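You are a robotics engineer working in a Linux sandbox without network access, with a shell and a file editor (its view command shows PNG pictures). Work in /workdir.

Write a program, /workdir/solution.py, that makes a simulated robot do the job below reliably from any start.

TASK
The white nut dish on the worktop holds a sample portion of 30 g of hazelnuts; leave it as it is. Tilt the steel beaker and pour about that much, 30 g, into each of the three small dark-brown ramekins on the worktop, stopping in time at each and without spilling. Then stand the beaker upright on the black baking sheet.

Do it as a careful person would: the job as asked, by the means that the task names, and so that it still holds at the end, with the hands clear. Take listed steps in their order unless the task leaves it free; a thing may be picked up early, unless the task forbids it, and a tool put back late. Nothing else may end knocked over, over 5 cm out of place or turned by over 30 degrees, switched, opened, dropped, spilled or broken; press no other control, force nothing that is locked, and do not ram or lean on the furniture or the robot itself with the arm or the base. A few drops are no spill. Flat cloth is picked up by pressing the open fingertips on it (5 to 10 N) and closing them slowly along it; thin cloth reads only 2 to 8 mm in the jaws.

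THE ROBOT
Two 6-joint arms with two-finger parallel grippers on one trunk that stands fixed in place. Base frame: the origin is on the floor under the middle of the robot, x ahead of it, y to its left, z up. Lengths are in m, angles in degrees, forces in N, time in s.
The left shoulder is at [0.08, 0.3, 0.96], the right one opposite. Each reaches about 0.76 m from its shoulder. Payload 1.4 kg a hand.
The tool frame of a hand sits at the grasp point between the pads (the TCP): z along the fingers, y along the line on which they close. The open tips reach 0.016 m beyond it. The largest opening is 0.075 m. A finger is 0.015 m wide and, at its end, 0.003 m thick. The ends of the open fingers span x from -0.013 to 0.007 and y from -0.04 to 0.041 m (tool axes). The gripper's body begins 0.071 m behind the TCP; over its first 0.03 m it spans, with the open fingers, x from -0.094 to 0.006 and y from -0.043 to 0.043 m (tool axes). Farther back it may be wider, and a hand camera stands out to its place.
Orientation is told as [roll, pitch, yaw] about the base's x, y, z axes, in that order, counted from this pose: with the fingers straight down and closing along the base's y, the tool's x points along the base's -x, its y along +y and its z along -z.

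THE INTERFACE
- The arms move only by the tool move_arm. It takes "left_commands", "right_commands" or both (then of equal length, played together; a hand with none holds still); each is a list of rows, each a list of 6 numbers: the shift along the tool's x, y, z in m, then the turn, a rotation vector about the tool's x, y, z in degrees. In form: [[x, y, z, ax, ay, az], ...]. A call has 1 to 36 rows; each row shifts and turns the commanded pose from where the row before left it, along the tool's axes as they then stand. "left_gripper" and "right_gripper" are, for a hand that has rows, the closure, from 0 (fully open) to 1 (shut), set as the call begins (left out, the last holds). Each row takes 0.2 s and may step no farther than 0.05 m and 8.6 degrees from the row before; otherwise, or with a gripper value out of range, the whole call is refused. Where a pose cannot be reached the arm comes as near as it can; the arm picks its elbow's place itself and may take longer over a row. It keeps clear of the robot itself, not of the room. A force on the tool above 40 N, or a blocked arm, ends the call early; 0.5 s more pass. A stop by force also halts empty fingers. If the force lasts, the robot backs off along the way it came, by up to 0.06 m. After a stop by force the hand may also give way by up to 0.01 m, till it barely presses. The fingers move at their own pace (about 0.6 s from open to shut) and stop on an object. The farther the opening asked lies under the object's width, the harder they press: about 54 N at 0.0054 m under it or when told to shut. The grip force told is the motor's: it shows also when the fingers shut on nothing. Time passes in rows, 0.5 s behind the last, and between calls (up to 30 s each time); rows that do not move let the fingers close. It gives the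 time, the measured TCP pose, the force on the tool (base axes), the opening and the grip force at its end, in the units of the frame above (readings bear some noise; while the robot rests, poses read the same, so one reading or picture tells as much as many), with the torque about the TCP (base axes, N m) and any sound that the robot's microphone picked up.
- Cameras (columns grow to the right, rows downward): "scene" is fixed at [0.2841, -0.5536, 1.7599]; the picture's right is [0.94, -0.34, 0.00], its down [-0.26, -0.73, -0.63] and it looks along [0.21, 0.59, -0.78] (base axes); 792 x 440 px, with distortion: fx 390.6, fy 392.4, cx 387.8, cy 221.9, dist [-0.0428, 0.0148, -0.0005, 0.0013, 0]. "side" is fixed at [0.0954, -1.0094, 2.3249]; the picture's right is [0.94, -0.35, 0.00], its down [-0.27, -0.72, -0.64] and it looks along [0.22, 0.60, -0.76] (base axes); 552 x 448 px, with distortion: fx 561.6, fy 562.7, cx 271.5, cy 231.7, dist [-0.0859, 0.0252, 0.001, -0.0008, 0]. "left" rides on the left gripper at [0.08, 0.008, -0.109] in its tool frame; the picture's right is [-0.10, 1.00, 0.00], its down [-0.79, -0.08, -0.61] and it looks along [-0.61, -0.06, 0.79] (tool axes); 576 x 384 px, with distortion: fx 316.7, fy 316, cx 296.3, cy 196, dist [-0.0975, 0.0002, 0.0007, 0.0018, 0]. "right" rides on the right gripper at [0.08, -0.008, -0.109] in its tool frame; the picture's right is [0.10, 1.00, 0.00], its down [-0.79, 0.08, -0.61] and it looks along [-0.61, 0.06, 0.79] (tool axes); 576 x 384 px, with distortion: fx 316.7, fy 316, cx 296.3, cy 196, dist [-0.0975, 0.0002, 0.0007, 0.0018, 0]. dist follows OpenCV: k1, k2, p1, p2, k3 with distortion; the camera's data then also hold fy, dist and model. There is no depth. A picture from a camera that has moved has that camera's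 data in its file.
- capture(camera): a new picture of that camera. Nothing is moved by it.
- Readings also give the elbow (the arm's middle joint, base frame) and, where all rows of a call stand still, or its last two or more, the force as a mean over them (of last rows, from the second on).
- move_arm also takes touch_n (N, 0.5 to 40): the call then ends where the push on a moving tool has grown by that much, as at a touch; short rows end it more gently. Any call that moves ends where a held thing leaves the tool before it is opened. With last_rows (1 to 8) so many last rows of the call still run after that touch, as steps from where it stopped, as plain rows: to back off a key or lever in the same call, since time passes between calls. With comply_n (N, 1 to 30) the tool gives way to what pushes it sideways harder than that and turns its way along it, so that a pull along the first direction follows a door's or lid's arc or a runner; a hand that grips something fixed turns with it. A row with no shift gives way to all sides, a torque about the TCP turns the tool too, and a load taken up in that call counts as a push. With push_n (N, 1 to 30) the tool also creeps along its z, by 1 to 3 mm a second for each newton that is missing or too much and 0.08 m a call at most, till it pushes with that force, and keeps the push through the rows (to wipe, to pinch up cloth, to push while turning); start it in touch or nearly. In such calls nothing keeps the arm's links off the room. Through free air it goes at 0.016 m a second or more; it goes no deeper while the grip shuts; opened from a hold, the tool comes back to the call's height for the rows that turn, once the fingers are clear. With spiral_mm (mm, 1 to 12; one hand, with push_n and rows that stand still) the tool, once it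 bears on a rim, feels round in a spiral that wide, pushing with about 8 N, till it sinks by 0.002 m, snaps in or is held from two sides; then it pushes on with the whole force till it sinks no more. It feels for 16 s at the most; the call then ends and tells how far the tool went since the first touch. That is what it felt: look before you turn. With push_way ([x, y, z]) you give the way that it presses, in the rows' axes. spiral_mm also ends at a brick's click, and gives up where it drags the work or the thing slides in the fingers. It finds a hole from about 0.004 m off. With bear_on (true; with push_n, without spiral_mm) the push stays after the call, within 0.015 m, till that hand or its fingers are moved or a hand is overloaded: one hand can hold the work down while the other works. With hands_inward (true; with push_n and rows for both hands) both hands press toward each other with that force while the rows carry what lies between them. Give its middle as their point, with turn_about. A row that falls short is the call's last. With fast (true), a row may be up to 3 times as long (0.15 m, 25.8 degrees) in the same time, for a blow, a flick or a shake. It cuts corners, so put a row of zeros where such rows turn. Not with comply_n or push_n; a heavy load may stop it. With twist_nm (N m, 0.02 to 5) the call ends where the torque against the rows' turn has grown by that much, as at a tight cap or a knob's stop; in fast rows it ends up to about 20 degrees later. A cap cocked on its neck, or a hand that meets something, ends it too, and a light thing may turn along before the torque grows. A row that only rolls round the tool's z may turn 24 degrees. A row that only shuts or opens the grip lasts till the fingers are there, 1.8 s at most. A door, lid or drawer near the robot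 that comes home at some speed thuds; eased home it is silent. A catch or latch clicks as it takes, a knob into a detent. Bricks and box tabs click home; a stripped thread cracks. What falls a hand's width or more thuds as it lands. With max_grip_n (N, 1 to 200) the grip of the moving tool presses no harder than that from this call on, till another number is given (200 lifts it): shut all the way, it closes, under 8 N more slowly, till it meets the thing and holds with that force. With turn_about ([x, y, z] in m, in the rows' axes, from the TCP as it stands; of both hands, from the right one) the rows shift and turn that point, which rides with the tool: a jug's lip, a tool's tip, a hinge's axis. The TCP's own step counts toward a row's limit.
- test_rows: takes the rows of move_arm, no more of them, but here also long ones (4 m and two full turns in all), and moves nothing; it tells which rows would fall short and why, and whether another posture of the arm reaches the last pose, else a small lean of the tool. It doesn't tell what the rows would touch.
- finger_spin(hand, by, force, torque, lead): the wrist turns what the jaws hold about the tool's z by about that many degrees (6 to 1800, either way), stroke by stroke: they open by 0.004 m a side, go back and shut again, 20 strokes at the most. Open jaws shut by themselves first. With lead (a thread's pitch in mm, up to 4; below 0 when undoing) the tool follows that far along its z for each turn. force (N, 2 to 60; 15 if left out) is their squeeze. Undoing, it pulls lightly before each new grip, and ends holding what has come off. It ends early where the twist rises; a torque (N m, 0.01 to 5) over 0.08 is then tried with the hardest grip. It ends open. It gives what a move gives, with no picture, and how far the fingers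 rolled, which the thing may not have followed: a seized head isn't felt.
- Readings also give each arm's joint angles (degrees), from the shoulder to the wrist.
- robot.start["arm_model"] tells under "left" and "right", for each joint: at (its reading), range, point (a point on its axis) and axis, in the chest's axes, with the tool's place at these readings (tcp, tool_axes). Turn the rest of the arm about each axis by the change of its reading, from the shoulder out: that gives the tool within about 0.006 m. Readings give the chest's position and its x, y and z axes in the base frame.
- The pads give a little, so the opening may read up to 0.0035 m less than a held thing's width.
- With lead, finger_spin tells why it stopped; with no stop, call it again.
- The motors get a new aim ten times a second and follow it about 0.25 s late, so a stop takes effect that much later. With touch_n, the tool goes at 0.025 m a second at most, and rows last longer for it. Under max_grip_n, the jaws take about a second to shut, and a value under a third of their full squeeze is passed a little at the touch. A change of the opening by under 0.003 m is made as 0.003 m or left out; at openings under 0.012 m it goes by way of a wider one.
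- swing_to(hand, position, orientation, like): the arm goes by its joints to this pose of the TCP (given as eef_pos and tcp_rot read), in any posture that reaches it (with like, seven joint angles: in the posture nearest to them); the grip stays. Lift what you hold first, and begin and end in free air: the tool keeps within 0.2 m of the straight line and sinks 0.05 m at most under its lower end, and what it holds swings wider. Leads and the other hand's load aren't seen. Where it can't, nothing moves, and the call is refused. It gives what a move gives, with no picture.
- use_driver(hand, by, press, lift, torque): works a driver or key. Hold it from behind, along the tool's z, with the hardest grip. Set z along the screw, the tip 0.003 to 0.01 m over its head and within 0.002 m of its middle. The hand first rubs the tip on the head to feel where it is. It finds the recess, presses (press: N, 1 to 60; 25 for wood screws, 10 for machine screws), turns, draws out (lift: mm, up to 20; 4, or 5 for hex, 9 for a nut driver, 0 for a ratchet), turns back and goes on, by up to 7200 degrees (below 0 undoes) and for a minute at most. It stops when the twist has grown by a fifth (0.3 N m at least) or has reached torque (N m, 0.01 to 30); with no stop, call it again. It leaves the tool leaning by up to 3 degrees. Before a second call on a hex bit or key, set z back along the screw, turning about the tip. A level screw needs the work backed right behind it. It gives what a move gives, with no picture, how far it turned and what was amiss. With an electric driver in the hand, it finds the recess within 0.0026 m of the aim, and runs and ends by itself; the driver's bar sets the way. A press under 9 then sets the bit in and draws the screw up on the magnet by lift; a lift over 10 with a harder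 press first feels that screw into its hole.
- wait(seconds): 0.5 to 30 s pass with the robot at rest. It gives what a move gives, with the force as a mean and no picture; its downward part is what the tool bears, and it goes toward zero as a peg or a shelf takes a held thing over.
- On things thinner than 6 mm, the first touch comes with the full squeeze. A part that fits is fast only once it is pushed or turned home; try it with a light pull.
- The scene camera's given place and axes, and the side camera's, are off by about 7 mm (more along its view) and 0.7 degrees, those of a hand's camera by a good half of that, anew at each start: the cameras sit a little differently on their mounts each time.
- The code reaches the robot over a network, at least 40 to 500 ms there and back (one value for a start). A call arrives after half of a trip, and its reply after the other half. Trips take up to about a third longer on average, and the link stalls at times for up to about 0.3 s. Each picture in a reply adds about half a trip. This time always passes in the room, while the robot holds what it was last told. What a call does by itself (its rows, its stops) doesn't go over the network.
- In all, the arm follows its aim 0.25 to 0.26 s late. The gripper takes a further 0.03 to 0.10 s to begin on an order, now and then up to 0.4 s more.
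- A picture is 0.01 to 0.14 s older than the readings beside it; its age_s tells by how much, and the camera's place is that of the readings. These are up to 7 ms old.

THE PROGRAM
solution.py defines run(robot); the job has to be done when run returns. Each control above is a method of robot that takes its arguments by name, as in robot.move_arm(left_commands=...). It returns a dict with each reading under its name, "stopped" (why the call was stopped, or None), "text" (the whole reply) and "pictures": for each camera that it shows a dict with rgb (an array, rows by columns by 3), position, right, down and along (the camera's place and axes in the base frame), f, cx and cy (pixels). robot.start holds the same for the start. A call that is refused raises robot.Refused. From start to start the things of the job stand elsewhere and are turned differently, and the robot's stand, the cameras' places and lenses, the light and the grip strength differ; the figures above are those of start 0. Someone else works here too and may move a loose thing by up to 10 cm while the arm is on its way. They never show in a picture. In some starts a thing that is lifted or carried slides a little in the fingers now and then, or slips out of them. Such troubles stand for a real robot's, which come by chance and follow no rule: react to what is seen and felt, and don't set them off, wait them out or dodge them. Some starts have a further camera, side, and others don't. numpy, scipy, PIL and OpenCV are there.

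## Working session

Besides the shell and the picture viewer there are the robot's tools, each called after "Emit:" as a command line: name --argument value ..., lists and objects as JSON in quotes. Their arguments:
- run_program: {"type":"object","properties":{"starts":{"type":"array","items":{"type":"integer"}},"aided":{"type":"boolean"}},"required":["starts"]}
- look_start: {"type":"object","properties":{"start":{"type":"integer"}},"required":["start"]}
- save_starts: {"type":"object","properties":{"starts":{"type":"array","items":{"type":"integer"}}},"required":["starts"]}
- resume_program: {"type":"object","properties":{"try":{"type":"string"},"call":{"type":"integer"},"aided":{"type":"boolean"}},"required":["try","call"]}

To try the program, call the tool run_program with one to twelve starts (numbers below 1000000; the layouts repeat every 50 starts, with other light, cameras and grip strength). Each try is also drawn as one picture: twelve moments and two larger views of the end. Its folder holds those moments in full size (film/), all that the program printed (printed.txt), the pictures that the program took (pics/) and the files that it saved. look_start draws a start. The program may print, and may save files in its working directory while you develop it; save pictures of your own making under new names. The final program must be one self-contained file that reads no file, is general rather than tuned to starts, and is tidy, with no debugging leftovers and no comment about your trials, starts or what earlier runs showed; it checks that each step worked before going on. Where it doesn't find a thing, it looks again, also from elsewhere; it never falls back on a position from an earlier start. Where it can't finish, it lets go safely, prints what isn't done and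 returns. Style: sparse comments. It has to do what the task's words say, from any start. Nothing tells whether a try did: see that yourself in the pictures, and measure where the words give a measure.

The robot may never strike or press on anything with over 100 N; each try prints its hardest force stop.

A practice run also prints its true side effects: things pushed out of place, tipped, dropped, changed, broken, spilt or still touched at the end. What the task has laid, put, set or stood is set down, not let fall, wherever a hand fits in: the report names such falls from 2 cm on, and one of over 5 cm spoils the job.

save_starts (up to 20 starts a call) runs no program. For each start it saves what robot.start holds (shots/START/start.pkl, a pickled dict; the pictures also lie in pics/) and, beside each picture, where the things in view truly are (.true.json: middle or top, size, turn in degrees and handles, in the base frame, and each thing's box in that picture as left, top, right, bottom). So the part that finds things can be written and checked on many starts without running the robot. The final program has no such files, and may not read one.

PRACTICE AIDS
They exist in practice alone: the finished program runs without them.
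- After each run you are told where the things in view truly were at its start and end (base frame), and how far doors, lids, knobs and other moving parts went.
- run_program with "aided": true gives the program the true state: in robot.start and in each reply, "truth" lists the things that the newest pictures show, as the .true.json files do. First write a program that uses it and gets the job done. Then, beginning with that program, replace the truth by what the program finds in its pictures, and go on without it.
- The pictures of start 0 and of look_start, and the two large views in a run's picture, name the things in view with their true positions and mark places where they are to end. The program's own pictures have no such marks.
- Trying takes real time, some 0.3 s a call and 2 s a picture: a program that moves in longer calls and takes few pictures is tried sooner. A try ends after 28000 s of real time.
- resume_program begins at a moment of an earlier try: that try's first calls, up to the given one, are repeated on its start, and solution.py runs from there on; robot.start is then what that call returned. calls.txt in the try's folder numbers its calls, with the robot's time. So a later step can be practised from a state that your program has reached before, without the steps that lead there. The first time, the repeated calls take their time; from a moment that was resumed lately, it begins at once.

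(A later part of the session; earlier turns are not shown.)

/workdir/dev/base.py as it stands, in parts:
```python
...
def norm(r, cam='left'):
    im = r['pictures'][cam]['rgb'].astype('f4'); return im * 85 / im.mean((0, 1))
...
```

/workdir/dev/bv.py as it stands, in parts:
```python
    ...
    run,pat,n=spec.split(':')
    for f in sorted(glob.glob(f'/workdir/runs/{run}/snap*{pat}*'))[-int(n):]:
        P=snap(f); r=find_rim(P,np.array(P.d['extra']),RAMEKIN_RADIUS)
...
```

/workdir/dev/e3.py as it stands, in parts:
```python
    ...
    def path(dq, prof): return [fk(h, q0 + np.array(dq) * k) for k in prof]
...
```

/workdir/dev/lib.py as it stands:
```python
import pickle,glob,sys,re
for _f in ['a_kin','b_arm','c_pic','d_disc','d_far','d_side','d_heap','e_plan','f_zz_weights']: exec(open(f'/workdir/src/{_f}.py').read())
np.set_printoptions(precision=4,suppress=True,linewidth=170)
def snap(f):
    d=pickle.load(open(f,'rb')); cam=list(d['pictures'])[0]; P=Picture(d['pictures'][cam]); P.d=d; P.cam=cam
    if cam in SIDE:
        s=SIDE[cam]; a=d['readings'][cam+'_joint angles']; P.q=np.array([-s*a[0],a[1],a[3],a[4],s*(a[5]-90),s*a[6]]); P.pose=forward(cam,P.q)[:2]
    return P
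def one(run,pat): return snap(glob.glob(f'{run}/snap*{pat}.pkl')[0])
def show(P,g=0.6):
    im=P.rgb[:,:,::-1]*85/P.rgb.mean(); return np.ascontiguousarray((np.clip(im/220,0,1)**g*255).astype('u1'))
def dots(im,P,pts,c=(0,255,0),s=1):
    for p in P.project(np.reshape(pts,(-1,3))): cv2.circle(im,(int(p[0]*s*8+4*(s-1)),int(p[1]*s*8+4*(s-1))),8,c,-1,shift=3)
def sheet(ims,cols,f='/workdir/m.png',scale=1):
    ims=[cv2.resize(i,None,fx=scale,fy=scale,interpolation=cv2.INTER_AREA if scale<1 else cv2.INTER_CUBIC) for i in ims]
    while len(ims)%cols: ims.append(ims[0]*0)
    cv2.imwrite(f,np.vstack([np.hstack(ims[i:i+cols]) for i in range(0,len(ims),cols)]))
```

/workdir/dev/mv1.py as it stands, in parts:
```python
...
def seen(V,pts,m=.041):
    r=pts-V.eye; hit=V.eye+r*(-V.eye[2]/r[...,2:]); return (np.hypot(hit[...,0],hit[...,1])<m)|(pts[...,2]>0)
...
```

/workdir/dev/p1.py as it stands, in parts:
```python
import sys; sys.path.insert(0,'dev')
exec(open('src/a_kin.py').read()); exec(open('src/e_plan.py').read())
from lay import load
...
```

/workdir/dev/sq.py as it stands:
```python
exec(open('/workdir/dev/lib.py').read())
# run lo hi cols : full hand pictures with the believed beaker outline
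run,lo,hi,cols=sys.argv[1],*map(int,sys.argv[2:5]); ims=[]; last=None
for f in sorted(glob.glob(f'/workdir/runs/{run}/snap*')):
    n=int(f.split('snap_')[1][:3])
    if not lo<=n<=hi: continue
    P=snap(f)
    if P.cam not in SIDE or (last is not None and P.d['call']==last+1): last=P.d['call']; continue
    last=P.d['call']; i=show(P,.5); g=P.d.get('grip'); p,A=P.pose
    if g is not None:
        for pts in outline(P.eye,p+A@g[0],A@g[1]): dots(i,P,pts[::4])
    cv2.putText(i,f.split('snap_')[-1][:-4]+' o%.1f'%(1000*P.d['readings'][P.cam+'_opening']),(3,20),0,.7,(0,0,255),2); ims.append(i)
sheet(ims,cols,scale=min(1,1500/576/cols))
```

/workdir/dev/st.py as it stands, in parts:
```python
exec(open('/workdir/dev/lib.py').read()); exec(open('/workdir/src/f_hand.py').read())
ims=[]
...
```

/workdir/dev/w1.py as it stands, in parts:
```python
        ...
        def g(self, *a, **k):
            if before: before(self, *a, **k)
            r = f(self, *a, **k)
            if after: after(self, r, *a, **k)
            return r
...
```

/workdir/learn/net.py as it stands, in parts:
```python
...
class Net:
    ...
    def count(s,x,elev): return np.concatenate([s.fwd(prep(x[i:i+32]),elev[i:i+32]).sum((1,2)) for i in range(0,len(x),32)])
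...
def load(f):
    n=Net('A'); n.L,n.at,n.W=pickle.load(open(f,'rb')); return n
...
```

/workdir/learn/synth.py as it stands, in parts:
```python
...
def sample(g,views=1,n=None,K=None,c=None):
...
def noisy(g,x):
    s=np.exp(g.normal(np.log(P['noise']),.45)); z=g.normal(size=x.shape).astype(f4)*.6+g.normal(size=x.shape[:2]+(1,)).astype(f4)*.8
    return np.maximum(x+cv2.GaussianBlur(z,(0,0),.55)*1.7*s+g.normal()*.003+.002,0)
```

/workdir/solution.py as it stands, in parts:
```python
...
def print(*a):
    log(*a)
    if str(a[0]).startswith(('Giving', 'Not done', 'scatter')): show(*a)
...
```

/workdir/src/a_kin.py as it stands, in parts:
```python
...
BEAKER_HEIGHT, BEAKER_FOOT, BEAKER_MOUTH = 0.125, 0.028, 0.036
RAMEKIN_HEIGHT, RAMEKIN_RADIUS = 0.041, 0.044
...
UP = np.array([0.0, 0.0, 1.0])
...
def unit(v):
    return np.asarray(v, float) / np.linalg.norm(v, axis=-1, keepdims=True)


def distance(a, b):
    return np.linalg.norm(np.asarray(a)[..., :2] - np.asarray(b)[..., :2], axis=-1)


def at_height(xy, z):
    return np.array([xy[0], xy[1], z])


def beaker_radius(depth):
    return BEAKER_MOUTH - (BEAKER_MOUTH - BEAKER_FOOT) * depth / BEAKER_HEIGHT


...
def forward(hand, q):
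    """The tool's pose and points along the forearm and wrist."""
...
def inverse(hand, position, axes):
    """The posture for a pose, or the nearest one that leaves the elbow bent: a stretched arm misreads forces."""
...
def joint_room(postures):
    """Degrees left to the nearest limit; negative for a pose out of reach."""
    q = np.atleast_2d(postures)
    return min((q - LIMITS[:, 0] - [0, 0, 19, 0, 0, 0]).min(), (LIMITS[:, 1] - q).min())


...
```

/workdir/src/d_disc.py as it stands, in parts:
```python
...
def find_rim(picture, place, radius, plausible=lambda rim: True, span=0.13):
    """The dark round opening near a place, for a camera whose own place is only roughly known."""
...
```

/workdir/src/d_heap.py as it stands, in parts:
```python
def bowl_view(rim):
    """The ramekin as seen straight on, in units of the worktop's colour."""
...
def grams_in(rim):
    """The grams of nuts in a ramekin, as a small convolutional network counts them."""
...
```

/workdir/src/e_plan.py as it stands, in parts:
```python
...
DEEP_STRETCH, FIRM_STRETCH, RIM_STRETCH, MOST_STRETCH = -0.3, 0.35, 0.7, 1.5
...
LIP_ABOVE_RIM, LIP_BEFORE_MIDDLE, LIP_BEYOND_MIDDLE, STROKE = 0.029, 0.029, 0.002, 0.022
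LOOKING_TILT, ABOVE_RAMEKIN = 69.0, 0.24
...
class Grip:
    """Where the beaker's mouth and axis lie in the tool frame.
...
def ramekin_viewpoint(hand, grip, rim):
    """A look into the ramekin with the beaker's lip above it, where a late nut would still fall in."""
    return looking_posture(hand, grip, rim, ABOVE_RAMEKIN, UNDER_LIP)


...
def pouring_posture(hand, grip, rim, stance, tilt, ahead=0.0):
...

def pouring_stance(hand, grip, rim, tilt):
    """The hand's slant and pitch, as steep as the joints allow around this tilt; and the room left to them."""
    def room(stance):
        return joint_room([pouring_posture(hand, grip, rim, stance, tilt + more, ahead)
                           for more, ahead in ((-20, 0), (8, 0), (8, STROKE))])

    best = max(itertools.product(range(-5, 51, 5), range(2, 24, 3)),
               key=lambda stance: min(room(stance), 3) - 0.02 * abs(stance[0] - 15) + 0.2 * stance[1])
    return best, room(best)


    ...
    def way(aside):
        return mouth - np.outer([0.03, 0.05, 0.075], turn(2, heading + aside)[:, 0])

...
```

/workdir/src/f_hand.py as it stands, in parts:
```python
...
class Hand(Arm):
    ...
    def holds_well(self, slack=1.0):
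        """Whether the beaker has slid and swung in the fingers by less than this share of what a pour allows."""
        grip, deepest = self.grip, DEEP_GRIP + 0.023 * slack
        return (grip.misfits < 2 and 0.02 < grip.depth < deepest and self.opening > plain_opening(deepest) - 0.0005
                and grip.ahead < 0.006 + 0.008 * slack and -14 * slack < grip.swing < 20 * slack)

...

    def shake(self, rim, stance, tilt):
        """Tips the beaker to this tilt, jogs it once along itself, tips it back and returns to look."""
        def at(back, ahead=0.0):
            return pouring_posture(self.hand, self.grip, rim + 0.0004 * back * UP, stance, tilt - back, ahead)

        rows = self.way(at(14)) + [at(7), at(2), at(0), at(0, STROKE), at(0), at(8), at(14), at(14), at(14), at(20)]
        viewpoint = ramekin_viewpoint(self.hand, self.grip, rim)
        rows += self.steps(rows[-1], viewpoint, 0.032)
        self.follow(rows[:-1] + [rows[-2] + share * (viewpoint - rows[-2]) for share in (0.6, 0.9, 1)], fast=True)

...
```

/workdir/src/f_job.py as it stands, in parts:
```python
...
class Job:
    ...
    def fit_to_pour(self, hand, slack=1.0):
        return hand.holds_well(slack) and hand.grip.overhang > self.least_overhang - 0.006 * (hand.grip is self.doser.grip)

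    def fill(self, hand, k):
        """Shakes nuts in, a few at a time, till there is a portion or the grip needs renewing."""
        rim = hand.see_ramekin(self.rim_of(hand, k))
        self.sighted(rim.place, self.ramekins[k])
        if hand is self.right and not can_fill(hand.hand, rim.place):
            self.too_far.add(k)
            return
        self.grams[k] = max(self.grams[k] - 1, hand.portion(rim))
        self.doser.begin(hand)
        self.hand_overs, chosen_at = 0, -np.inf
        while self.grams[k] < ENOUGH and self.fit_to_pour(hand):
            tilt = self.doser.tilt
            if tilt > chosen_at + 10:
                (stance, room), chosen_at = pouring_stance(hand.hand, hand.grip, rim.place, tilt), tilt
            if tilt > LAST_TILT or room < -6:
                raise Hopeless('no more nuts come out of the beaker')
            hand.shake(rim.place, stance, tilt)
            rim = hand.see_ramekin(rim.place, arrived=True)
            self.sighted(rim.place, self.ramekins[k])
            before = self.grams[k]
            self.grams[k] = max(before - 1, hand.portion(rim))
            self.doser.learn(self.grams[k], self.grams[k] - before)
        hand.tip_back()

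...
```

```bash
cd /workdir && ls runs/013_start3/pics | head -30; grep -n -i dish runs/013_start3/solution.py; python - <<'E'
import glob,json,numpy as np,cv2
best=[]
for f in glob.glob('/workdir/runs/0[01]*/pics/*.json'):
    if 'true' in f or not ('left' in f or 'right' in f): continue
    d=json.load(open(f)); s=int(f.split('start')[1].split('/')[0])%50
    try: T=json.load(open(glob.glob(f'/workdir/shots/{s}/pics/*scene.true.json')[0]))
    except Exception as e: continue
    T=T if isinstance(T,list) else T.get('things',T)
    t=[x for x in T if 'dish' in x['name']]
    if not t: continue
    c=np.array(t[0]['centre'])+[0,0,-.005]; v=c-d['position']; z=v@d['along']
    if z<.1: continue
    u=v@d['right']/z*d['f']+d['cx']; w=v@d['down']/z*d['f']+d['cy']
    if 50<u<526 and 40<w<260: best.append((np.degrees(np.arcsin(-v[2]/np.linalg.norm(v))),np.linalg.norm(v),f,u,w))
best.sort(reverse=True); print(len(best)); ims=[]; seen=set()
for e,r,f,u,w in best:
    k=f.split('/')[3]
    if k in seen: continue
    seen.add(k); im=cv2.imread(f[:-5]+'.png'); h=int(316*.05/r); ims.append(cv2.resize(cv2.getRectSubPix(im,(2*h,2*h),(u,w)),(370,370),interpolation=cv2.INTER_CUBIC)); print(k,round(e),round(r,2))
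    if len(ims)==4: break
if ims: cv2.imwrite('/workdir/m.png',np.hstack(ims))
E
```

```text
000_left.json
000_left.png
000_right.json
000_right.png
000_scene.json
000_scene.png
000_side.json
000_side.png
003_scene.json
003_scene.png
004_side.json
004_side.png
007_right.json
007_right.png
009_right.json
009_right.png
016_right.json
016_right.png
018_right.json
018_right.png
022_right.json
022_right.png
025_right.json
025_right.png
027_right.json
027_right.png
030_right.json
030_right.png
036_right.json
036_right.png
235:    rams = [np.array(t['centre']) for t in things(robot, 'ramekin')]; dish = [np.array(t['centre']) for t in things(robot, 'nut dish')]
13
015_start20 37 0.44
017_start20 37 0.44
016_start20 37 0.44
015_start17 35 0.46
```

```bash
cd /workdir && sed -n 74,108p runs/034_start129/calls.txt | cut -c1-150; ls runs/034_start129 | grep snap | sed -n 26,50p | tr '\n' ' '; python dev/sq.py 034_start129 27 46 4
```

```text
74 100.7 s capture
75 102.3 s move_arm
76 102.4 s capture
77 104.7 s move_arm
78 104.8 s capture
79 110.2 s move_arm
80 110.3 s capture
81 116.0 s move_arm
82 117.4 s wait
83 118.2 s swing_to
84 119.2 s move_arm
85 124.0 s move_arm
86 124.1 s capture
87 124.4 s capture
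88 130.7 s move_arm
89 130.8 s capture
90 136.3 s move_arm
91 136.4 s capture
92 141.6 s move_arm
93 141.7 s capture
94 147.4 s move_arm
95 148.6 s wait
96 149.4 s swing_to
97 150.4 s move_arm
98 155.1 s move_arm
99 155.2 s capture
100 155.4 s capture
101 161.3 s move_arm
102 161.4 s capture
103 166.8 s move_arm
104 166.9 s capture
105 172.1 s move_arm
106 172.3 s capture
107 174.2 s move_arm
108 177.0 s move_arm
snap_026_right_0_first.pkl snap_027_right_0_t85.pkl snap_028_right_0_t87.pkl snap_029_scene_far.pkl snap_030_side_far.pkl snap_031_right_0_first.pkl snap_032_right_0_t89.pkl snap_033_right_0_t91.pkl snap_034_right_put.pkl snap_035_right_standing.pkl snap_036_scene_far.pkl snap_037_side_far.pkl snap_038_left_beaker.pkl snap_039_left_standing.pkl snap_040_left_lift.pkl snap_041_left_put.pkl snap_042_left_standing.pkl snap_043_scene_far.pkl snap_044_side_far.pkl snap_045_left_beaker.pkl snap_046_left_standing.pkl snap_047_left_lift.pkl snap_048_left_put.pkl snap_049_left_standing.pkl snap_050_scene_far.pkl 
```

View /workdir/m.png

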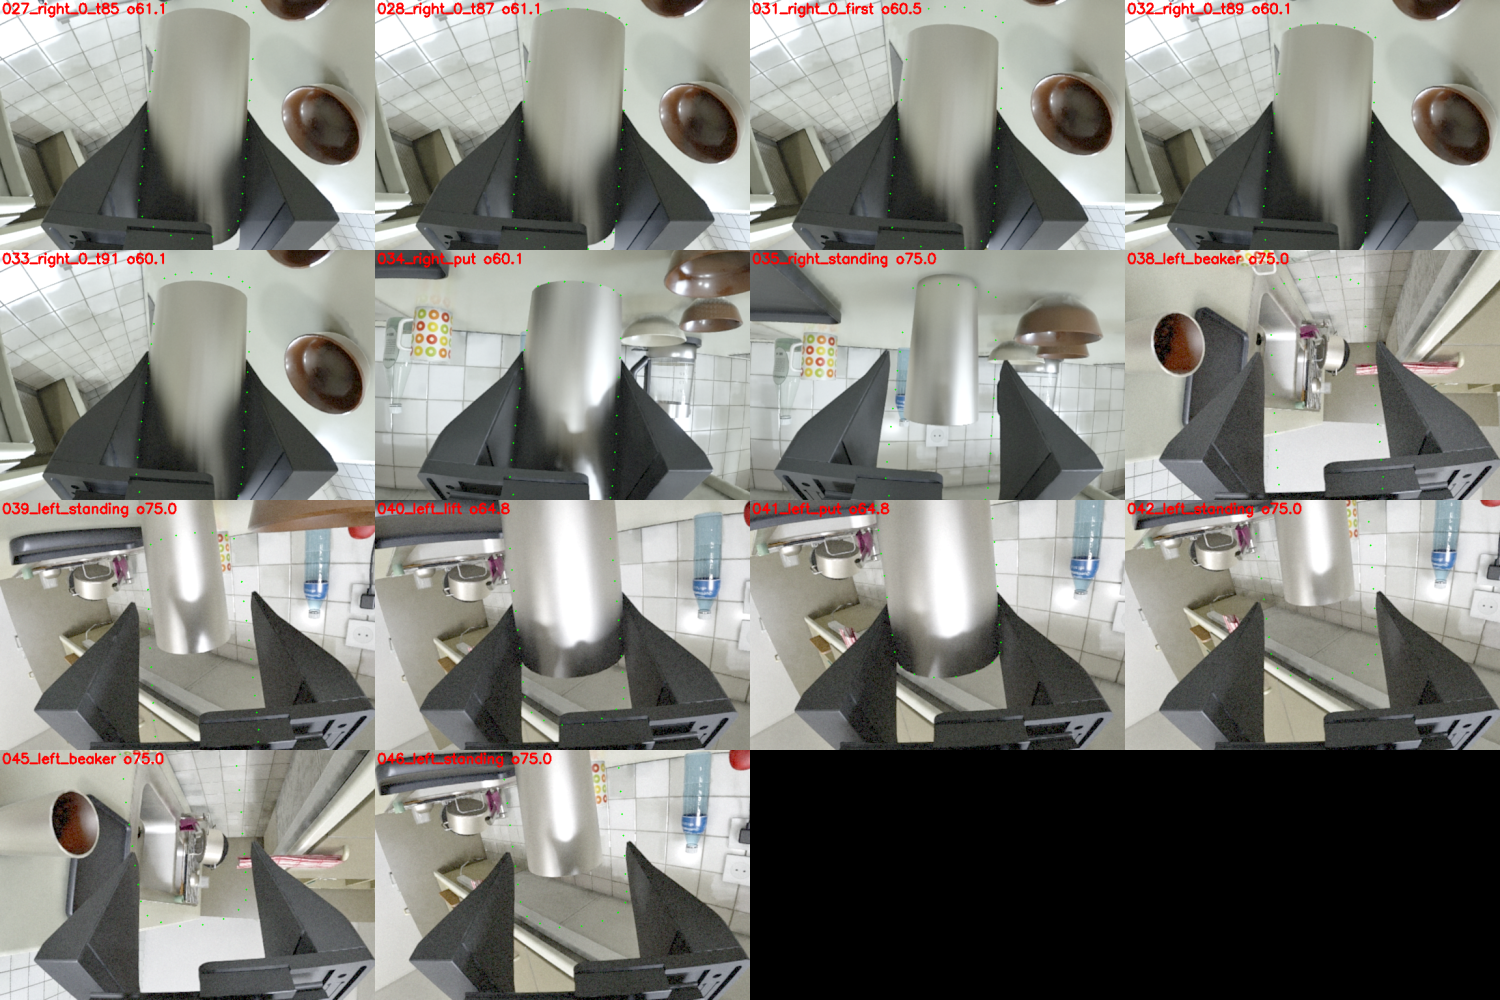

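```bash
cd /workdir && cat > dev/foot.py <<'E'
exec(open('/workdir/dev/lib.py').read())
def pts(hand,q,g):
    p,A,links=forward(hand,q); m=p+A@g.mouth; a=A@g.axis; e=unit(np.cross(a,UP)); f=np.cross(a,e); t=np.arange(24)*np.pi/12
    ring=np.cos(t)[:,None]*e+np.sin(t)[:,None]*f
    B=np.vstack([m-d*a+beaker_radius(d)*ring for d in np.linspace(0,.125,11)])
    C=p+np.array([[x,y,z] for x in(.06,.1) for y in(-.022,.022) for z in(-.13,-.1)])@A.T
    F=p+np.array([[x,y,z] for x,z in((-.013,.016),(.007,.016),(-.094,-.071),(.006,-.071),(-.094,-.1),(.006,-.1),(-.05,-.03)) for y in(-.043,.043)])@A.T
    return B,C,F
def clear(P,r):
    d=distance(P,r)-RAMEKIN_RADIUS; h=P[:,2]-r[2]
    return 1000*np.maximum(d,h).min()
if __name__=='__main__':
  for name,hand,rim,other,tilts,(d,ah,sw) in (('129','right',[.560,.126],[.688,.061],(83,85,89),(60,-2,5)),('104','right',[.476,.164],[.619,.039],(89,95),(60,5,-4)),('104b','right',[.619,.039],[.427,-.043],(83,89),(55,5,-4))):
    rim=at_height(rim,.961); other=at_height(other,.961); g=Grip(-.3); s=np.radians(20+sw); g.axis=np.array([-np.cos(s),0,-np.sin(s)]); g.mouth=d/1000*g.axis+ah/1000*np.cross([0,1,0],g.axis)
    for tilt in tilts:
        st,_=pouring_stance(hand,g,rim,tilt); o=[]
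        vp=ramekin_viewpoint(hand,g,rim)
        Q=[pouring_posture(hand,g,rim+.0004*b*UP,st,tilt-b,a) for b,a in((0,0),(0,STROKE),(8,0),(14,0),(20,0))]; Q+=[Q[-1]+s*(vp-Q[-1]) for s in(.3,.6,1)]
        print(name,tilt,st,[[round(clear(P,other)) for P in pts(hand,q,g)] for q in Q],'room %.0f'%joint_room(Q), vp.round(), 'lipz',round(1000*(pts(hand,vp,g)[0][:24,2].min()-.961)))
E
python dev/foot.py; python - <<'E'
import pickle,glob
for x in sorted(glob.glob('/workdir/runs/034_start129/snap_02[2-9]*')):
    d=pickle.load(open(x,'rb')); r=d['readings']; print(x[-22:],d['call'],r['right_joint angles'],r['right_contact_force'],r['right_eef_pos'],d['extra'])
E
```

```text
129 83 (15, 23) [[18, 106, 9], [18, 112, 27], [4, 100, 13], [-5, 104, 17], [-8, 110, 20], [14, 109, 27], [43, 114, 49], [82, 134, 86]] room 11 [39. 44. 46. 26.  2. 77.] lipz 123
129 85 (15, 23) [[22, 105, 11], [22, 111, 26], [8, 105, 12], [-1, 102, 16], [-8, 108, 19], [17, 112, 26], [45, 114, 50], [82, 134, 86]] room 11 [39. 44. 46. 26.  2. 77.] lipz 123
129 89 (15, 23) [[30, 101, 16], [30, 108, 25], [17, 108, 10], [7, 102, 13], [-2, 104, 17], [22, 114, 26], [48, 112, 52], [82, 134, 86]] room 11 [39. 44. 46. 26.  2. 77.] lipz 123
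104 89 (15, 23) [[36, 94, 46], [37, 99, 68], [24, 89, 48], [13, 97, 51], [2, 89, 54], [26, 88, 64], [50, 103, 76], [82, 139, 91]] room 23 [46. 36. 58. 24.  2. 77.] lipz 116
104 95 (15, 23) [[44, 108, 45], [47, 108, 67], [36, 93, 46], [26, 89, 48], [15, 97, 51], [35, 88, 62], [55, 110, 74], [82, 139, 91]] room 18 [46. 36. 58. 24.  2. 77.] lipz 116
104b 83 (15, 23) [[139, 112, 79], [133, 93, 78], [139, 108, 81], [138, 103, 82], [137, 98, 79], [143, 107, 88], [145, 122, 104], [140, 148, 127]] room 3 [30. 48. 38. 32.  1. 77.] lipz 115
104b 89 (15, 23) [[140, 114, 77], [133, 106, 78], [139, 111, 79], [139, 108, 81], [138, 103, 82], [144, 111, 91], [145, 127, 107], [140, 148, 127]] room 3 [30. 48. 38. 32.  1. 77.] lipz 115
_022_right_0_first.pkl 78 [39.1, 47.6, 0.0, 34.7, 33.8, 88.7, -76.3] [13.1, 9.3, 1.8] [0.5982, 0.0871, 1.1149] [0.56034777 0.12370803 0.98375133]
ap_023_right_0_t83.pkl 80 [38.9, 44.0, 0.0, 42.9, 27.6, 88.3, -76.1] [-6.7, -5.7, -8.7] [0.5975, 0.0851, 1.1138] [0.56057716 0.12734306 0.98925311]
snap_024_scene_far.pkl 86 [-30.1, -25.2, 0.0, 99.9, 45.7, 90.1, 0.1] [3.0, -1.3, 2.3] [0.3307, -0.4573, 1.1615] None
/snap_025_side_far.pkl 87 [-30.1, -25.2, 0.0, 99.9, 45.7, 90.1, 0.1] [3.0, -1.3, 2.3] [0.3307, -0.4573, 1.1615] None
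_026_right_0_first.pkl 89 [39.1, 48.1, 0.0, 34.2, 33.6, 88.0, -76.4] [9.3, 7.5, 3.1] [0.5988, 0.0902, 1.1134] [0.55778501 0.12734679 0.98375133]
ap_027_right_0_t85.pkl 91 [38.6, 43.9, 0.0, 43.1, 27.8, 88.2, -76.0] [13.7, 10.5, 3.7] [0.5985, 0.0823, 1.1125] [0.5618846  0.12690781 0.98509525]
ap_028_right_0_t87.pkl 93 [38.9, 43.2, 0.0, 44.2, 26.7, 88.4, -76.0] [6.5, 4.1, -1.8] [0.5967, 0.0839, 1.1145] [0.55736035 0.12737159 0.9871128 ]
snap_029_scene_far.pkl 99 [-30.4, -26.0, 0.0, 101.2, 45.1, 90.1, -0.1] [3.9, -2.6, 2.7] [0.3281, -0.4575, 1.1587] None
```

```bash
cd /workdir && for r in 86 3 121 106 85 131 36 122; do echo == $r; grep -v -E "^(far|put)" runs/034_start$r/log.txt | sed -E 's/\[[-0-9,]+\] //g; s/rise [-0-9.]+ //; s/stretch /s/' | cut -c1-250; done
```

```text
== 86
grasp right c16 s-0.30 o62.6 d52 a-1 sw-0 oh5
lift c18 load 0.39 o65.3 d17 a3 sw-15 oh-11
grasp right c41 s-0.30 o62.6 d52 a-0 sw0 oh5
lift c43 load 0.36 o62.6 d54 a1 sw-3 oh11
fill 0 r c64 :0 83:0 85:4 6 86.8:10 86.6:11 88.2:15 87.6:16 88.8:17 o59.5 d79 a8 sw5 oh25 (15, 23)
grasp left c88 s-0.30 o66.6 d56 a1 sw1 oh9
lift c90 load 0.29 o66.3 d60 a-2 sw-0 oh10
fill 2 l c107 :0 83:0 85:0 87:2 89:3 91:2 93:3 95:3 o59.8 d76 a7 sw6 oh21 (15, 23)
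grasp left c134 s-0.30 o61.9 d52 a-1 sw-0 oh5
lift c136 load 0.35 o65.6 d16 a1 sw-0 oh-19
grasp left c158 s-0.30 o61.9 d54 a-0 sw0 oh6
lift c160 load 0.30 o61.5 d59 a-0 sw-3 oh14
fill 1 l c167 :0 89.4:0 91.4:0 o59.2 d82 a2 sw3 oh24 (15, 23)
grasp left c190 s-0.30 o61.9 d53 a-1 sw0 oh6
lift c192 load 0.28 o61.9 d56 a-1 sw-5 oh12
fill 1 l c219 :0 88.1:0 90.1:4 4 92:11 91.6:13 93.1:21 90.8:21 91.6:21 92.5:22 93.3:21 94.1:22 94.9:33 o61.5 d58 a-0 sw-4 oh14 (15, 23)
fill 0 l c246 :16 91.8:16 93:18 94.1:19 95.2:20 96.1:18 97.1:19 98.1:25 96.3:27 97.1:29 o60.5 d71 a2 sw2 oh18 (15, 23)
grasp left c268 s-0.30 o62.2 d51 a-1 sw-0 oh5
lift c270 load 0.25 o62.2 d53 a-1 sw-4 oh10
fill 2 l c292 :4 93.1:5 95.1:6 97.1:11 96.7:12 98.2:15 97.6:17 98.8:26 96.1:29 o60.9 d64 a-3 sw-1 oh14 (15, 23)
grasp right c317 s-0.30 o63.9 d52 a-2 sw0 oh3
lift c319 load 0.25 o63.9 d48 a-1 sw-2 oh4
Estimated portions: 29 g, 33 g, 29 g
== 3
grasp right c16 s-0.30 o66.4 d51 a-1 sw-0 oh4
lift c18 load 0.32 o66.4 d53 a-1 sw-2 oh8
fill 0 r c51 :0 83:0 85:3 11 84.5:16 83.6:17 84.7:17 85.8:21 84.7:25 83.7:25 84.5:24 85.3:28 o60.3 d64 a4 sw2 oh16 (15, 23)
grasp right c76 s-0.30 o62.1 d55 a0 sw1 oh7
lift c78 load 0.25 o62.1 d51 a-5 sw-1 oh2
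fill 2 r c85 :0 83:0 85:0 o61.5 d46 a-6 sw1 oh-6 (15, 23)
grasp right c110 s-0.30 o61.5 d55 a-0 sw0 oh7
lift c112 load 0.28 o61.5 d49 a1 sw-2 oh7
fill 1 r c154 :0 83:0 85:0 87:0 89:2 91:2 93:7 8 94.7:11 94.5:14 94:19 93:16 94.1:17 95.2:25 93.2:26 94:24 94.8:25 o59.2 d76 a13 sw11 oh21 (15, 23)
grasp right c178 s-0.30 o61.8 d53 a-0 sw0 oh6
lift c180 load 0.24 o61.8 d47 a1 sw-2 oh5
fill 2 r c183 :0 o65.3 d17 a-2 sw7 oh-25 (15, 23)
grasp right c206 s-0.30 o61.8 d53 a-1 sw0 oh6
lift c208 load 0.25 o61.8 d50 a-1 sw-2 oh6
fill 2 r c244 0 88.8:0 90.8:0 92.8:0 94.8:5 10 94.5:15 93.7:17 94.8:20 21 95.7:20 96.6:20 97.5:22 98.3:25 97.4:28 o60.3 d63 a0 sw2 oh10 (15, 23)
grasp right c267 s-0.30 o61.5 d54 a-1 sw0 oh6
lift c269 load 0.19 o61.2 d48 a2 sw-1 oh6
fill 1 r c287 :24 93.5:25 94.4:24 95.4:25 96.4:31 o60.6 d62 a0 sw1 oh11 (15, 23)
Estimated portions: 28 g, 31 g, 28 g
== 121
grasp right c16 s0.35 o67.5 d37 a5 sw0 oh4
lift c18 load 0.18 o67.5 d33 a0 sw-0 oh-2
grasp left c42 s-0.30 o65.5 d54 a-0 sw0 oh7
lift c44 load 0.27 o66.1 d46 a-7 sw3 oh-8
Looking again: the beaker is not seen standing where it was put.
grasp left c69 s-0.30 o61.9 d51 a-1 sw-0 oh4
lift c71 load 0.31 o61.9 d50 a-3 sw-2 oh4
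fill 0 l c98 :0 83:0 85:0 87:0 89:3 4 91:3 92.9:6 5 94.8:11 94.3:15 93.7:16 94.9:18 o59.2 d79 a3 sw7 oh17 (15, 23)
grasp left c120 s-0.30 o61.9 d53 a0 sw-0 oh7
lift c122 load 0.31 o61.9 d55 a-1 sw-2 oh9
fill 2 l c154 :0 88.8:0 90.8:0 92.8:0 94.8:7 9 96.4:13 96:22 93.5:22 94.3:21 95.2:22 96:22 96.8:24 28 o60.9 d64 a1 sw2 oh13 (15, 23)
fill 0 l c174 :17 95.8:25 93.4:24 94.2:25 95:24 95.8:29 o60.9 d63 a1 sw2 oh12 (15, 23)
fill 1 l c195 :0 94.4:1 96.4:0 98.4:6 8 13 97.8:14 99.1:16 17 100.3:16 o59.2 d78 a3 sw7 oh18 (15, 23)
grasp left c220 s-0.30 o61.9 d52 a-1 sw-0 oh4
lift c222 load 0.24 o61.9 d53 a-2 sw-3 oh7
fill 1 l c236 :15 93.8:15 95.8:17 20 22 30 o61.2 d51 a-2 sw-3 oh7 (15, 23)
grasp right c261 s-0.30 o63.3 d52 a-1 sw0 oh4
lift c263 load 0.23 o63.3 d51 a-1 sw-2 oh6
Estimated portions: 29 g, 30 g, 28 g
== 106
grasp right c19 s-0.30 o66.5 d55 a-0 sw0 oh7
lift c21 load 0.24 o63.9 d54 a1 sw-3 oh12
fill 1 r c58 :0 83:0 85:0 87:0 89:1 91:4 6 92.8:12 92.2:14 13 93.6:16 16 94.9:21 93.3:19 94.2:26 92.6:27 o61.0 d68 a9 sw3 oh22 (15, 23)
grasp right c82 s-0.30 o62.4 d51 a-1 sw-0 oh4
lift c84 load 0.30 o62.4 d51 a-2 sw-2 oh6
fill 0 r c109 :0 90.3:0 92.3:3 3 94.3:3 96.3:7 12 95.9:11 97.5:11 99:11 100.6:13 102.1:12 o59.8 d76 a17 sw8 oh29 (20, 23)
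grasp right c132 s-0.30 o62.7 d51 a-1 sw-0 oh5
lift c134 load 0.20 o66.0 d38 a-5 sw2 oh-11
grasp left c159 s-0.30 o62.1 d50 a-1 sw-0 oh3
lift c161 load 0.20 o62.1 d51 a-4 sw-5 oh6
fill 2 l c187 :0 89.9:3 3 91.9:14 90.3:17 21 89.1:21 89.9:25 88.9:24 89.7:29 o60.9 d61 a-1 sw0 oh12 (15, 23)
fill 0 l c198 :11 88.3:10 89.9:11 91.5:12 93:12 o59.3 d77 a3 sw10 oh12 (15, 23)
grasp right c222 s-0.30 o62.6 d50 a-2 sw-0 oh3
lift c224 load 0.28 o62.6 d54 a-1 sw-4 oh10
fill 0 r c250 :15 85:14 87:14 89:15 91:14 93:14 95:14 97:16 99:17 100.9:21 99.9:22 100.7:31 o60.9 d67 a11 sw1 oh26 (15, 23)
Estimated portions: 31 g, 27 g, 29 g
== 85
grasp right c16 s-0.30 o67.3 d52 a0 sw-0 oh6
lift c18 load 0.28 o67.3 d52 a1 sw0 oh6
fill 0 r c58 :0 83:0 85:0 87:0 89:4 8 11 88.8:10 90.4:12 91.8:16 91.2:23 89.2:22 90:24 90.8:24 91.6:25 92.4:30 o67.1 d51 a0 sw-1 oh6 (15, 23)
fill 1 r c91 :0 91.2:0 93.2:5 6 95:7 96.8:11 96.6:14 16 17 97.7:25 95.3:27 96.1:29 o67.0 d49 a0 sw-0 oh4 (10, 23)
grasp left c115 s-0.30 o64.2 d52 a-1 sw-0 oh5
lift c117 load 0.24 o64.1 d51 a-1 sw-1 oh6
fill 2 l c142 :0 88.5:0 90.5:1 92.5:1 94.5:4 19 90.7:19 91.7:25 89.9:27 o63.8 d50 a-0 sw-1 oh5 (15, 23)
grasp right c166 s-0.30 o66.9 d53 a-1 sw0 oh6
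lift c168 load 0.21 o66.9 d53 a-1 sw-0 oh6
Estimated portions: 30 g, 29 g, 27 g
== 131
grasp right c17 s1.05 o70.8 d14 a10 sw0 oh-6
grasp right c40 s-0.30 o64.1 d52 a-1 sw0 oh5
lift c42 load 0.31 o64.1 d51 a1 sw-3 oh8
fill 1 r c74 :0 83:0 85:0 87:0 89:1 91:5 4 92.9:6 94.7:14 93.7:14 95:18 94.1:28 o62.7 d53 a3 sw-5 oh14 (15, 23)
grasp left c96 s-0.30 o61.6 d54 a1 sw-0 oh7
lift c98 load 0.28 o61.6 d55 a-0 sw-2 oh10
fill 2 l c124 :0 86.6:0 88.6:0 90.6:1 92.6:9 92.5:10 94.1:12 95.6:19 93.8:24 92.2:26 93:31 o61.3 d57 a-0 sw-4 oh13 (15, 23)
fill 0 l c151 :0 91.4:0 93.4:1 95.4:7 14 94.6:13 96:17 95.2:25 93.1:24 93.9:25 94.7:29 o61.3 d56 a-0 sw-3 oh12 (15, 23)
grasp right c175 s-0.30 o63.3 d53 a1 sw0 oh7
lift c177 load 0.23 o63.3 d53 a2 sw-2 oh10
Estimated portions: 29 g, 28 g, 31 g
== 36
grasp right c17 s-0.10 o63.2 d43 a4 sw-0 oh2
lift c19 load 0.26 o63.2 d44 a5 sw-3 oh7
fill 1 r c40 :0 83:1 85:6 5 86.9:7 88.7:8 90.4:12 90.1:16 89.4:35 o63.2 d43 a3 sw-4 oh6 (15, 23)
fill 0 r c74 :0 84:0 86:1 88:2 90:7 16 88.4:20 87.3:22 88.1:24 27 25 88.9:24 89.7:29 o63.2 d43 a4 sw-4 oh6 (15, 20)
grasp left c98 s-0.30 o66.8 d54 a-0 sw0 oh7
lift c100 load 0.24 o66.8 d57 a-0 sw-4 oh13
fill 2 l c133 :0 83:0 85:0 87:0 89:0 91:0 93:1 95:9 94.7:14 94.1:16 95.3:24 93.1:23 93.9:23 94.7:28 o66.4 d59 a-1 sw-3 oh14 (15, 23)
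grasp right c156 s-0.30 o62.4 d56 a-1 sw0 oh7
lift c158 load 0.19 o62.4 d57 a-1 sw-3 oh11
Estimated portions: 29 g, 35 g, 28 g
== 122
grasp right c16 s-0.30 o66.6 d50 a-2 sw-0 oh2
lift c18 load 0.41 o66.2 d50 a-1 sw-1 oh4
fill 1 r c48 :0 83:0 85:5 11 84.6:11 86.2:12 87.6:15 24 85:25 85.8:25 86.6:28 o65.9 d53 a0 sw-2 oh8 (15, 23)
grasp left c69 s-0.30 o62.5 d53 a-2 sw-0 oh5
lift c71 load 0.21 o62.5 d54 a1 sw-1 oh9
fill 2 l c112 :0 83:0 85:0 87:0 89:0 91:1 93:0 95:11 94.1:11 95.6:11 97.2:14 18 96.2:24 94.6:26 27 95.4:31 o62.5 d53 a2 sw-1 oh9 (15, 23)
fill 0 l c133 :0 94.2:0 96.2:3 3 98.2:11 97.6:16 96.7:17 97.8:25 95.8:30 o62.2 d54 a3 sw-0 oh10 (15, 23)
grasp right c157 s-0.30 o66.2 d56 a1 sw0 oh8
lift c159 load 0.23 o66.2 d58 a2 sw-1 oh13
Estimated portions: 30 g, 28 g, 31 g
```

```bash
cd /workdir && python - <<'E'
def sub(f,a,b):
    s=open(f).read(); assert s.count(a)==1,(f,a,s.count(a)); open(f,'w').write(s.replace(a,b))
P='src/e_plan.py'; H='src/f_hand.py'; J='src/f_job.py'
sub(P,'''def pouring_stance(''','''def clear_of(hand, grip, posture, rims):
    """This posture, raised where the foot of the tilted beaker would come down on a ramekin."""
    position, axes, _ = forward(hand, posture)
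    foot = position + axes @ (grip.mouth - BEAKER_HEIGHT * grip.axis)
    beside = distance(foot, rims).min() - RAMEKIN_RADIUS - BEAKER_FOOT
    lacking = min(rims[:, 2].max() + BEAKER_FOOT + 0.014 - foot[2], 1.5 * (0.032 - beside))
    return inverse(hand, position + lacking * UP, axes) if lacking > 0 else posture


def pouring_stance(''')
sub(H,'''    def shake(self, rim, stance, tilt):''','''    def shake(self, rim, stance, tilt, rims):''')
sub(H,'''            return pouring_posture(self.hand, self.grip, rim + 0.0004 * back * UP, stance, tilt - back, ahead)
''','''            posture = pouring_posture(self.hand, self.grip, rim + 0.0004 * back * UP, stance, tilt - back, ahead)
            return clear_of(self.hand, self.grip, posture, rims)
''')
sub(H,"at(14), at(14), at(14), at(20)]","at(14), at(14), at(14), at(last)]")
sub(H,"        rows = self.way(at(14))","        last = np.clip(tilt - LOOKING_TILT, 15, 20)\n        rows = self.way(at(14))")
sub(J,"hand.shake(rim.place, stance, tilt)","hand.shake(rim.place, stance, tilt, rim.place + np.c_[self.ramekins - self.ramekins[k], np.zeros(3)])")
sub(J,'''        return hand.holds_well(slack) and hand.grip.overhang > self.least_overhang - 0.006 * (hand.grip is self.doser.grip)''',
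'''        trusted = hand.grip is self.doser.grip or hand.grip.stretch < DEEP_STRETCH + 0.08
        return hand.holds_well(slack) and hand.grip.overhang > self.least_overhang - 0.008 * trusted''')
E
grep -n "def survey" -A25 src/d_far.py | head -40; cat learn/look.py learn/zoom.py learn/fit.py
```

```text
77:def survey(pictures):
78-    """Where these pictures show the ramekins, the beaker and the sheet; None for what they do not show."""
79-    bowls, mouths, sheets = [], [], []
80-    for picture in pictures:
81-        weight = np.linalg.norm(picture.eye - WORK_AREA) ** -2
82-        ramekins, beakers = round_things(picture)
83-        score, mouth = max(beakers, key=lambda c: c[0])
84-        if score > 0.78:
85-            way = unit(mouth - picture.eye)
86-            ramekins = [c for c in ramekins if np.linalg.norm(np.cross(c[1] - mouth, way)) > 0.025]
87-        bowls += [(*c, weight) for c in ramekins]
88-        mouths += [(*c, weight) for c in beakers]
89-        sheets.append(find_sheet(picture, WORK_AREA, 0.55))
90-    ramekins = merge(bowls, 0.48, 5)
91-    beakers = [b for b in merge(mouths, 0.66, 3) if all(distance(b, r) > 0.06 for r in ramekins[:3])]
92-    score, sheet = max(sheets, key=lambda s: s[0])
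93-    return ramekins, beakers[0] if beakers else None, sheet if score > 0.54 else None
import sys,time,glob,pickle; sys.path.insert(0,'/workdir/learn')
from synth import *
import real
g=np.random.default_rng(int(sys.argv[1])); t=time.time(); S=[sample(g,n=n) for n in [1,4,8,12,16,20,24,28,32,40]*3]; print((time.time()-t)/30)
u=np.hypot(*np.meshgrid(*[np.linspace(-1,1,64)]*2))[...,None]<.96
A=[noisy(g,s[1][0][0]) for s in S]; R=[]
for name,V in real.runs('01[67]').items():
    V=[v for v in V if v['tag'][:3]=='1_t']
    if len(V)>5: R.append([real.small(V[int(i)]) for i in np.linspace(1,len(V)-1,10)])
R=[R[g.integers(len(R))][k%10] for k in range(30)]
for X in (A,R): print(np.percentile(np.array(X)[:,u[...,0]].reshape(-1,3),[5,25,50,75,95],axis=0).round(3).T.tolist())
d=lambda x:cv2.resize((np.clip(x*u/.7,0,1)**.55*255).astype('u1')[...,::-1],None,fx=2.4,fy=2.4,interpolation=cv2.INTER_CUBIC)
X=[d(x) for x in A+R]; cv2.imwrite('/workdir/m.png',np.vstack([np.hstack(X[i:i+10]) for i in range(0,60,10)]))
import sys; sys.path.insert(0,'/workdir/learn')
from synth import *
import real
R=real.runs('016'); X=[]
d=lambda x:cv2.resize((np.clip(x/.7,0,1)**.55*255).astype('u1')[...,::-1],(384,384),interpolation=cv2.INTER_CUBIC)
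for name in list(R)[:8:2]:
    V=[v for v in R[name] if v['tag']=='2_F']
    if V: X.append(d(np.mean([real.small(v) for v in V],0)))
g=np.random.default_rng(int(sys.argv[1])); X=(X*4)[:4]
X+=[d(sample(g,n=30,K=.3)[1][0][0]) for _ in range(4)]
cv2.imwrite('/workdir/m.png',np.vstack([np.hstack(X[:4]),np.hstack(X[4:])]))
import sys,re; sys.path.insert(0,'/workdir/learn')
import synth; from synth import *
import real
u,v=np.meshgrid(*[np.linspace(-1,1,64)]*2); mask=np.hypot(u/.62,(v-.2)/.6)<1
def feats(x):
    G=lambda a,s:cv2.GaussianBlur(a,(0,0),s); m=x.mean(-1); g=np.log(G(m,.7)+.02); f=list(np.percentile(g[mask],[5,25,50,75,92,99]))
    r=np.sqrt(np.maximum(x[...,0],0)+.01)
    for a,b in ((.01,.7),(.7,1.3),(1.3,2.4),(2.4,4.5)):
        d=(G(r,a) if a>.1 else r)-G(r,b); d=d[mask]; f+=[np.log(d.std()),np.log(np.percentile(d,98)),np.log(-np.percentile(d,10))]
    d=(G(r,1.2)-G(r,3))[mask]; X=G(x,.8)[mask]
    for lo,hi in ((97,100),(88,97)):
        c=X[(d>=np.percentile(d,lo))&(d<=np.percentile(d,hi))].mean(0)+.005; f+=[np.log(c[0]),np.log(c[0]/c[1]),np.log(c[1]/c[2])]
    f+=[g[mask&(u<0)].mean()-g[mask&(u>0)].mean(),g[mask&(v<.2)].mean()-g[mask&(v>.2)].mean()]
    return f
fin,mid=[],[]
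for name,V in real.runs('01[67]').items():
    if name=='017_start4': continue
    for k in '012':
        W=[w for w in V if w['tag'].startswith(k+'_t')]
        if len(W)>2:
            fin.append(feats(real.small(W[-1]))); L=[w for w in W[:-1]]
            if k!='0': mid+=[feats(real.small(w)) for w in L[len(L)//4:]]
fin,mid=np.array(fin),np.array(mid); Q=[15,50,85]
g=np.random.default_rng(0); NS=[int(g.integers(23,35)) for _ in range(36)]+[int(g.integers(6,27)) for _ in range(36)]; HS=[heap(g,Bowl(g),n) for n in NS]
names=list(P); P0=dict(P); SC=dict(el=.15,rad=.04,fat=.06,green=.12,reach=.15,blur=.25,noise=.25,tall=.3)
def cost(z,seed=0,full=False):
    for k,t in zip(names,z): P[k]=P0[k]*np.exp(t*SC.get(k,.45))
    F=[]
    for i,(n,c) in enumerate(zip(NS,HS)):
        g=np.random.default_rng(i+100*seed); F.append(feats(noisy(g,sample(g,n=n,K=.3,c=c)[1][0][0])))
    F=np.array(F); r=np.r_[[(np.percentile(a,Q,0)-np.percentile(b,Q,0)).mean(0)/b.std(0) for a,b in ((F[:36],fin),(F[36:],mid))]].ravel()
    return r
if __name__=='__main__':
    from multiprocessing import Pool
    z=np.zeros(len(names))
    with Pool(2) as p:
        for it in range(6):
            R=p.starmap(cost,[(z,it)]+[(z+.6*e,it) for e in np.eye(len(z))]); r=R[0]; J=(np.array(R[1:])-r).T/.6
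            print(it,np.sqrt(np.mean(r**2)).round(2),flush=True); z=z+np.clip(np.linalg.solve(J.T@J+.6*np.eye(len(z)),-J.T@r-.15*z),-1.2,1.2)
    r=cost(z,9); print(r.round(1),np.sqrt(np.mean(r**2))); print({k:round(v,3) for k,v in P.items()}); json.dump(P,open('P.json','w'))
```

```bash
cd /workdir && cat > learn/cmp.py <<'E'
import sys; sys.path.insert(0,'/workdir/learn')
import synth as S
exec(open('/workdir/dev/lib.py').read())
def tile(x,t):
    i=cv2.resize(np.ascontiguousarray((np.clip(np.nan_to_num(x)[...,::-1]/.6,0,1)**.55*255).astype('u1')),(250,250),interpolation=cv2.INTER_CUBIC); cv2.putText(i,t,(2,14),0,.5,(255,0,0),2); return i
ims=[]; g=np.random.default_rng(int(sys.argv[1]))
for run,k,n in (('034_start14',2,23),('034_start14',1,27),('034_start84',1,30),('034_start84',2,34)):
    for pat in (f'right_{k}_t',f'grab{k}'):
        f=sorted(glob.glob(f'/workdir/runs/{run}/snap*{pat}*'))[-1]; P=snap(f)
        if 'grab' in pat:
            T=[t['centre'] for t in P.d['truth'] if t['name']=='ramekin']; e=at_height(min(T,key=lambda c:distance(c,e)),.961)
        else: e=np.array(P.d['extra'])
        r=find_rim(P,e,RAMEKIN_RADIUS); ims.append(tile(cv2.resize(np.nan_to_num(bowl_view(r)).astype('f4'),(64,64),interpolation=cv2.INTER_AREA),'real %d: %.1f e%.0f'%(n,grams_in(r),np.degrees(np.arcsin(unit(P.eye-r.place)[2])))))
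    for _ in range(4):
        while True:
            _,o=S.sample(g,1,n,.4)
            if o[0][1]<47: break
        ims.append(tile(S.noisy(g,o[0][0]),'synth %d'%n))
sheet(ims,6)
E
python learn/cmp.py 0
```

```text
(no output)
```

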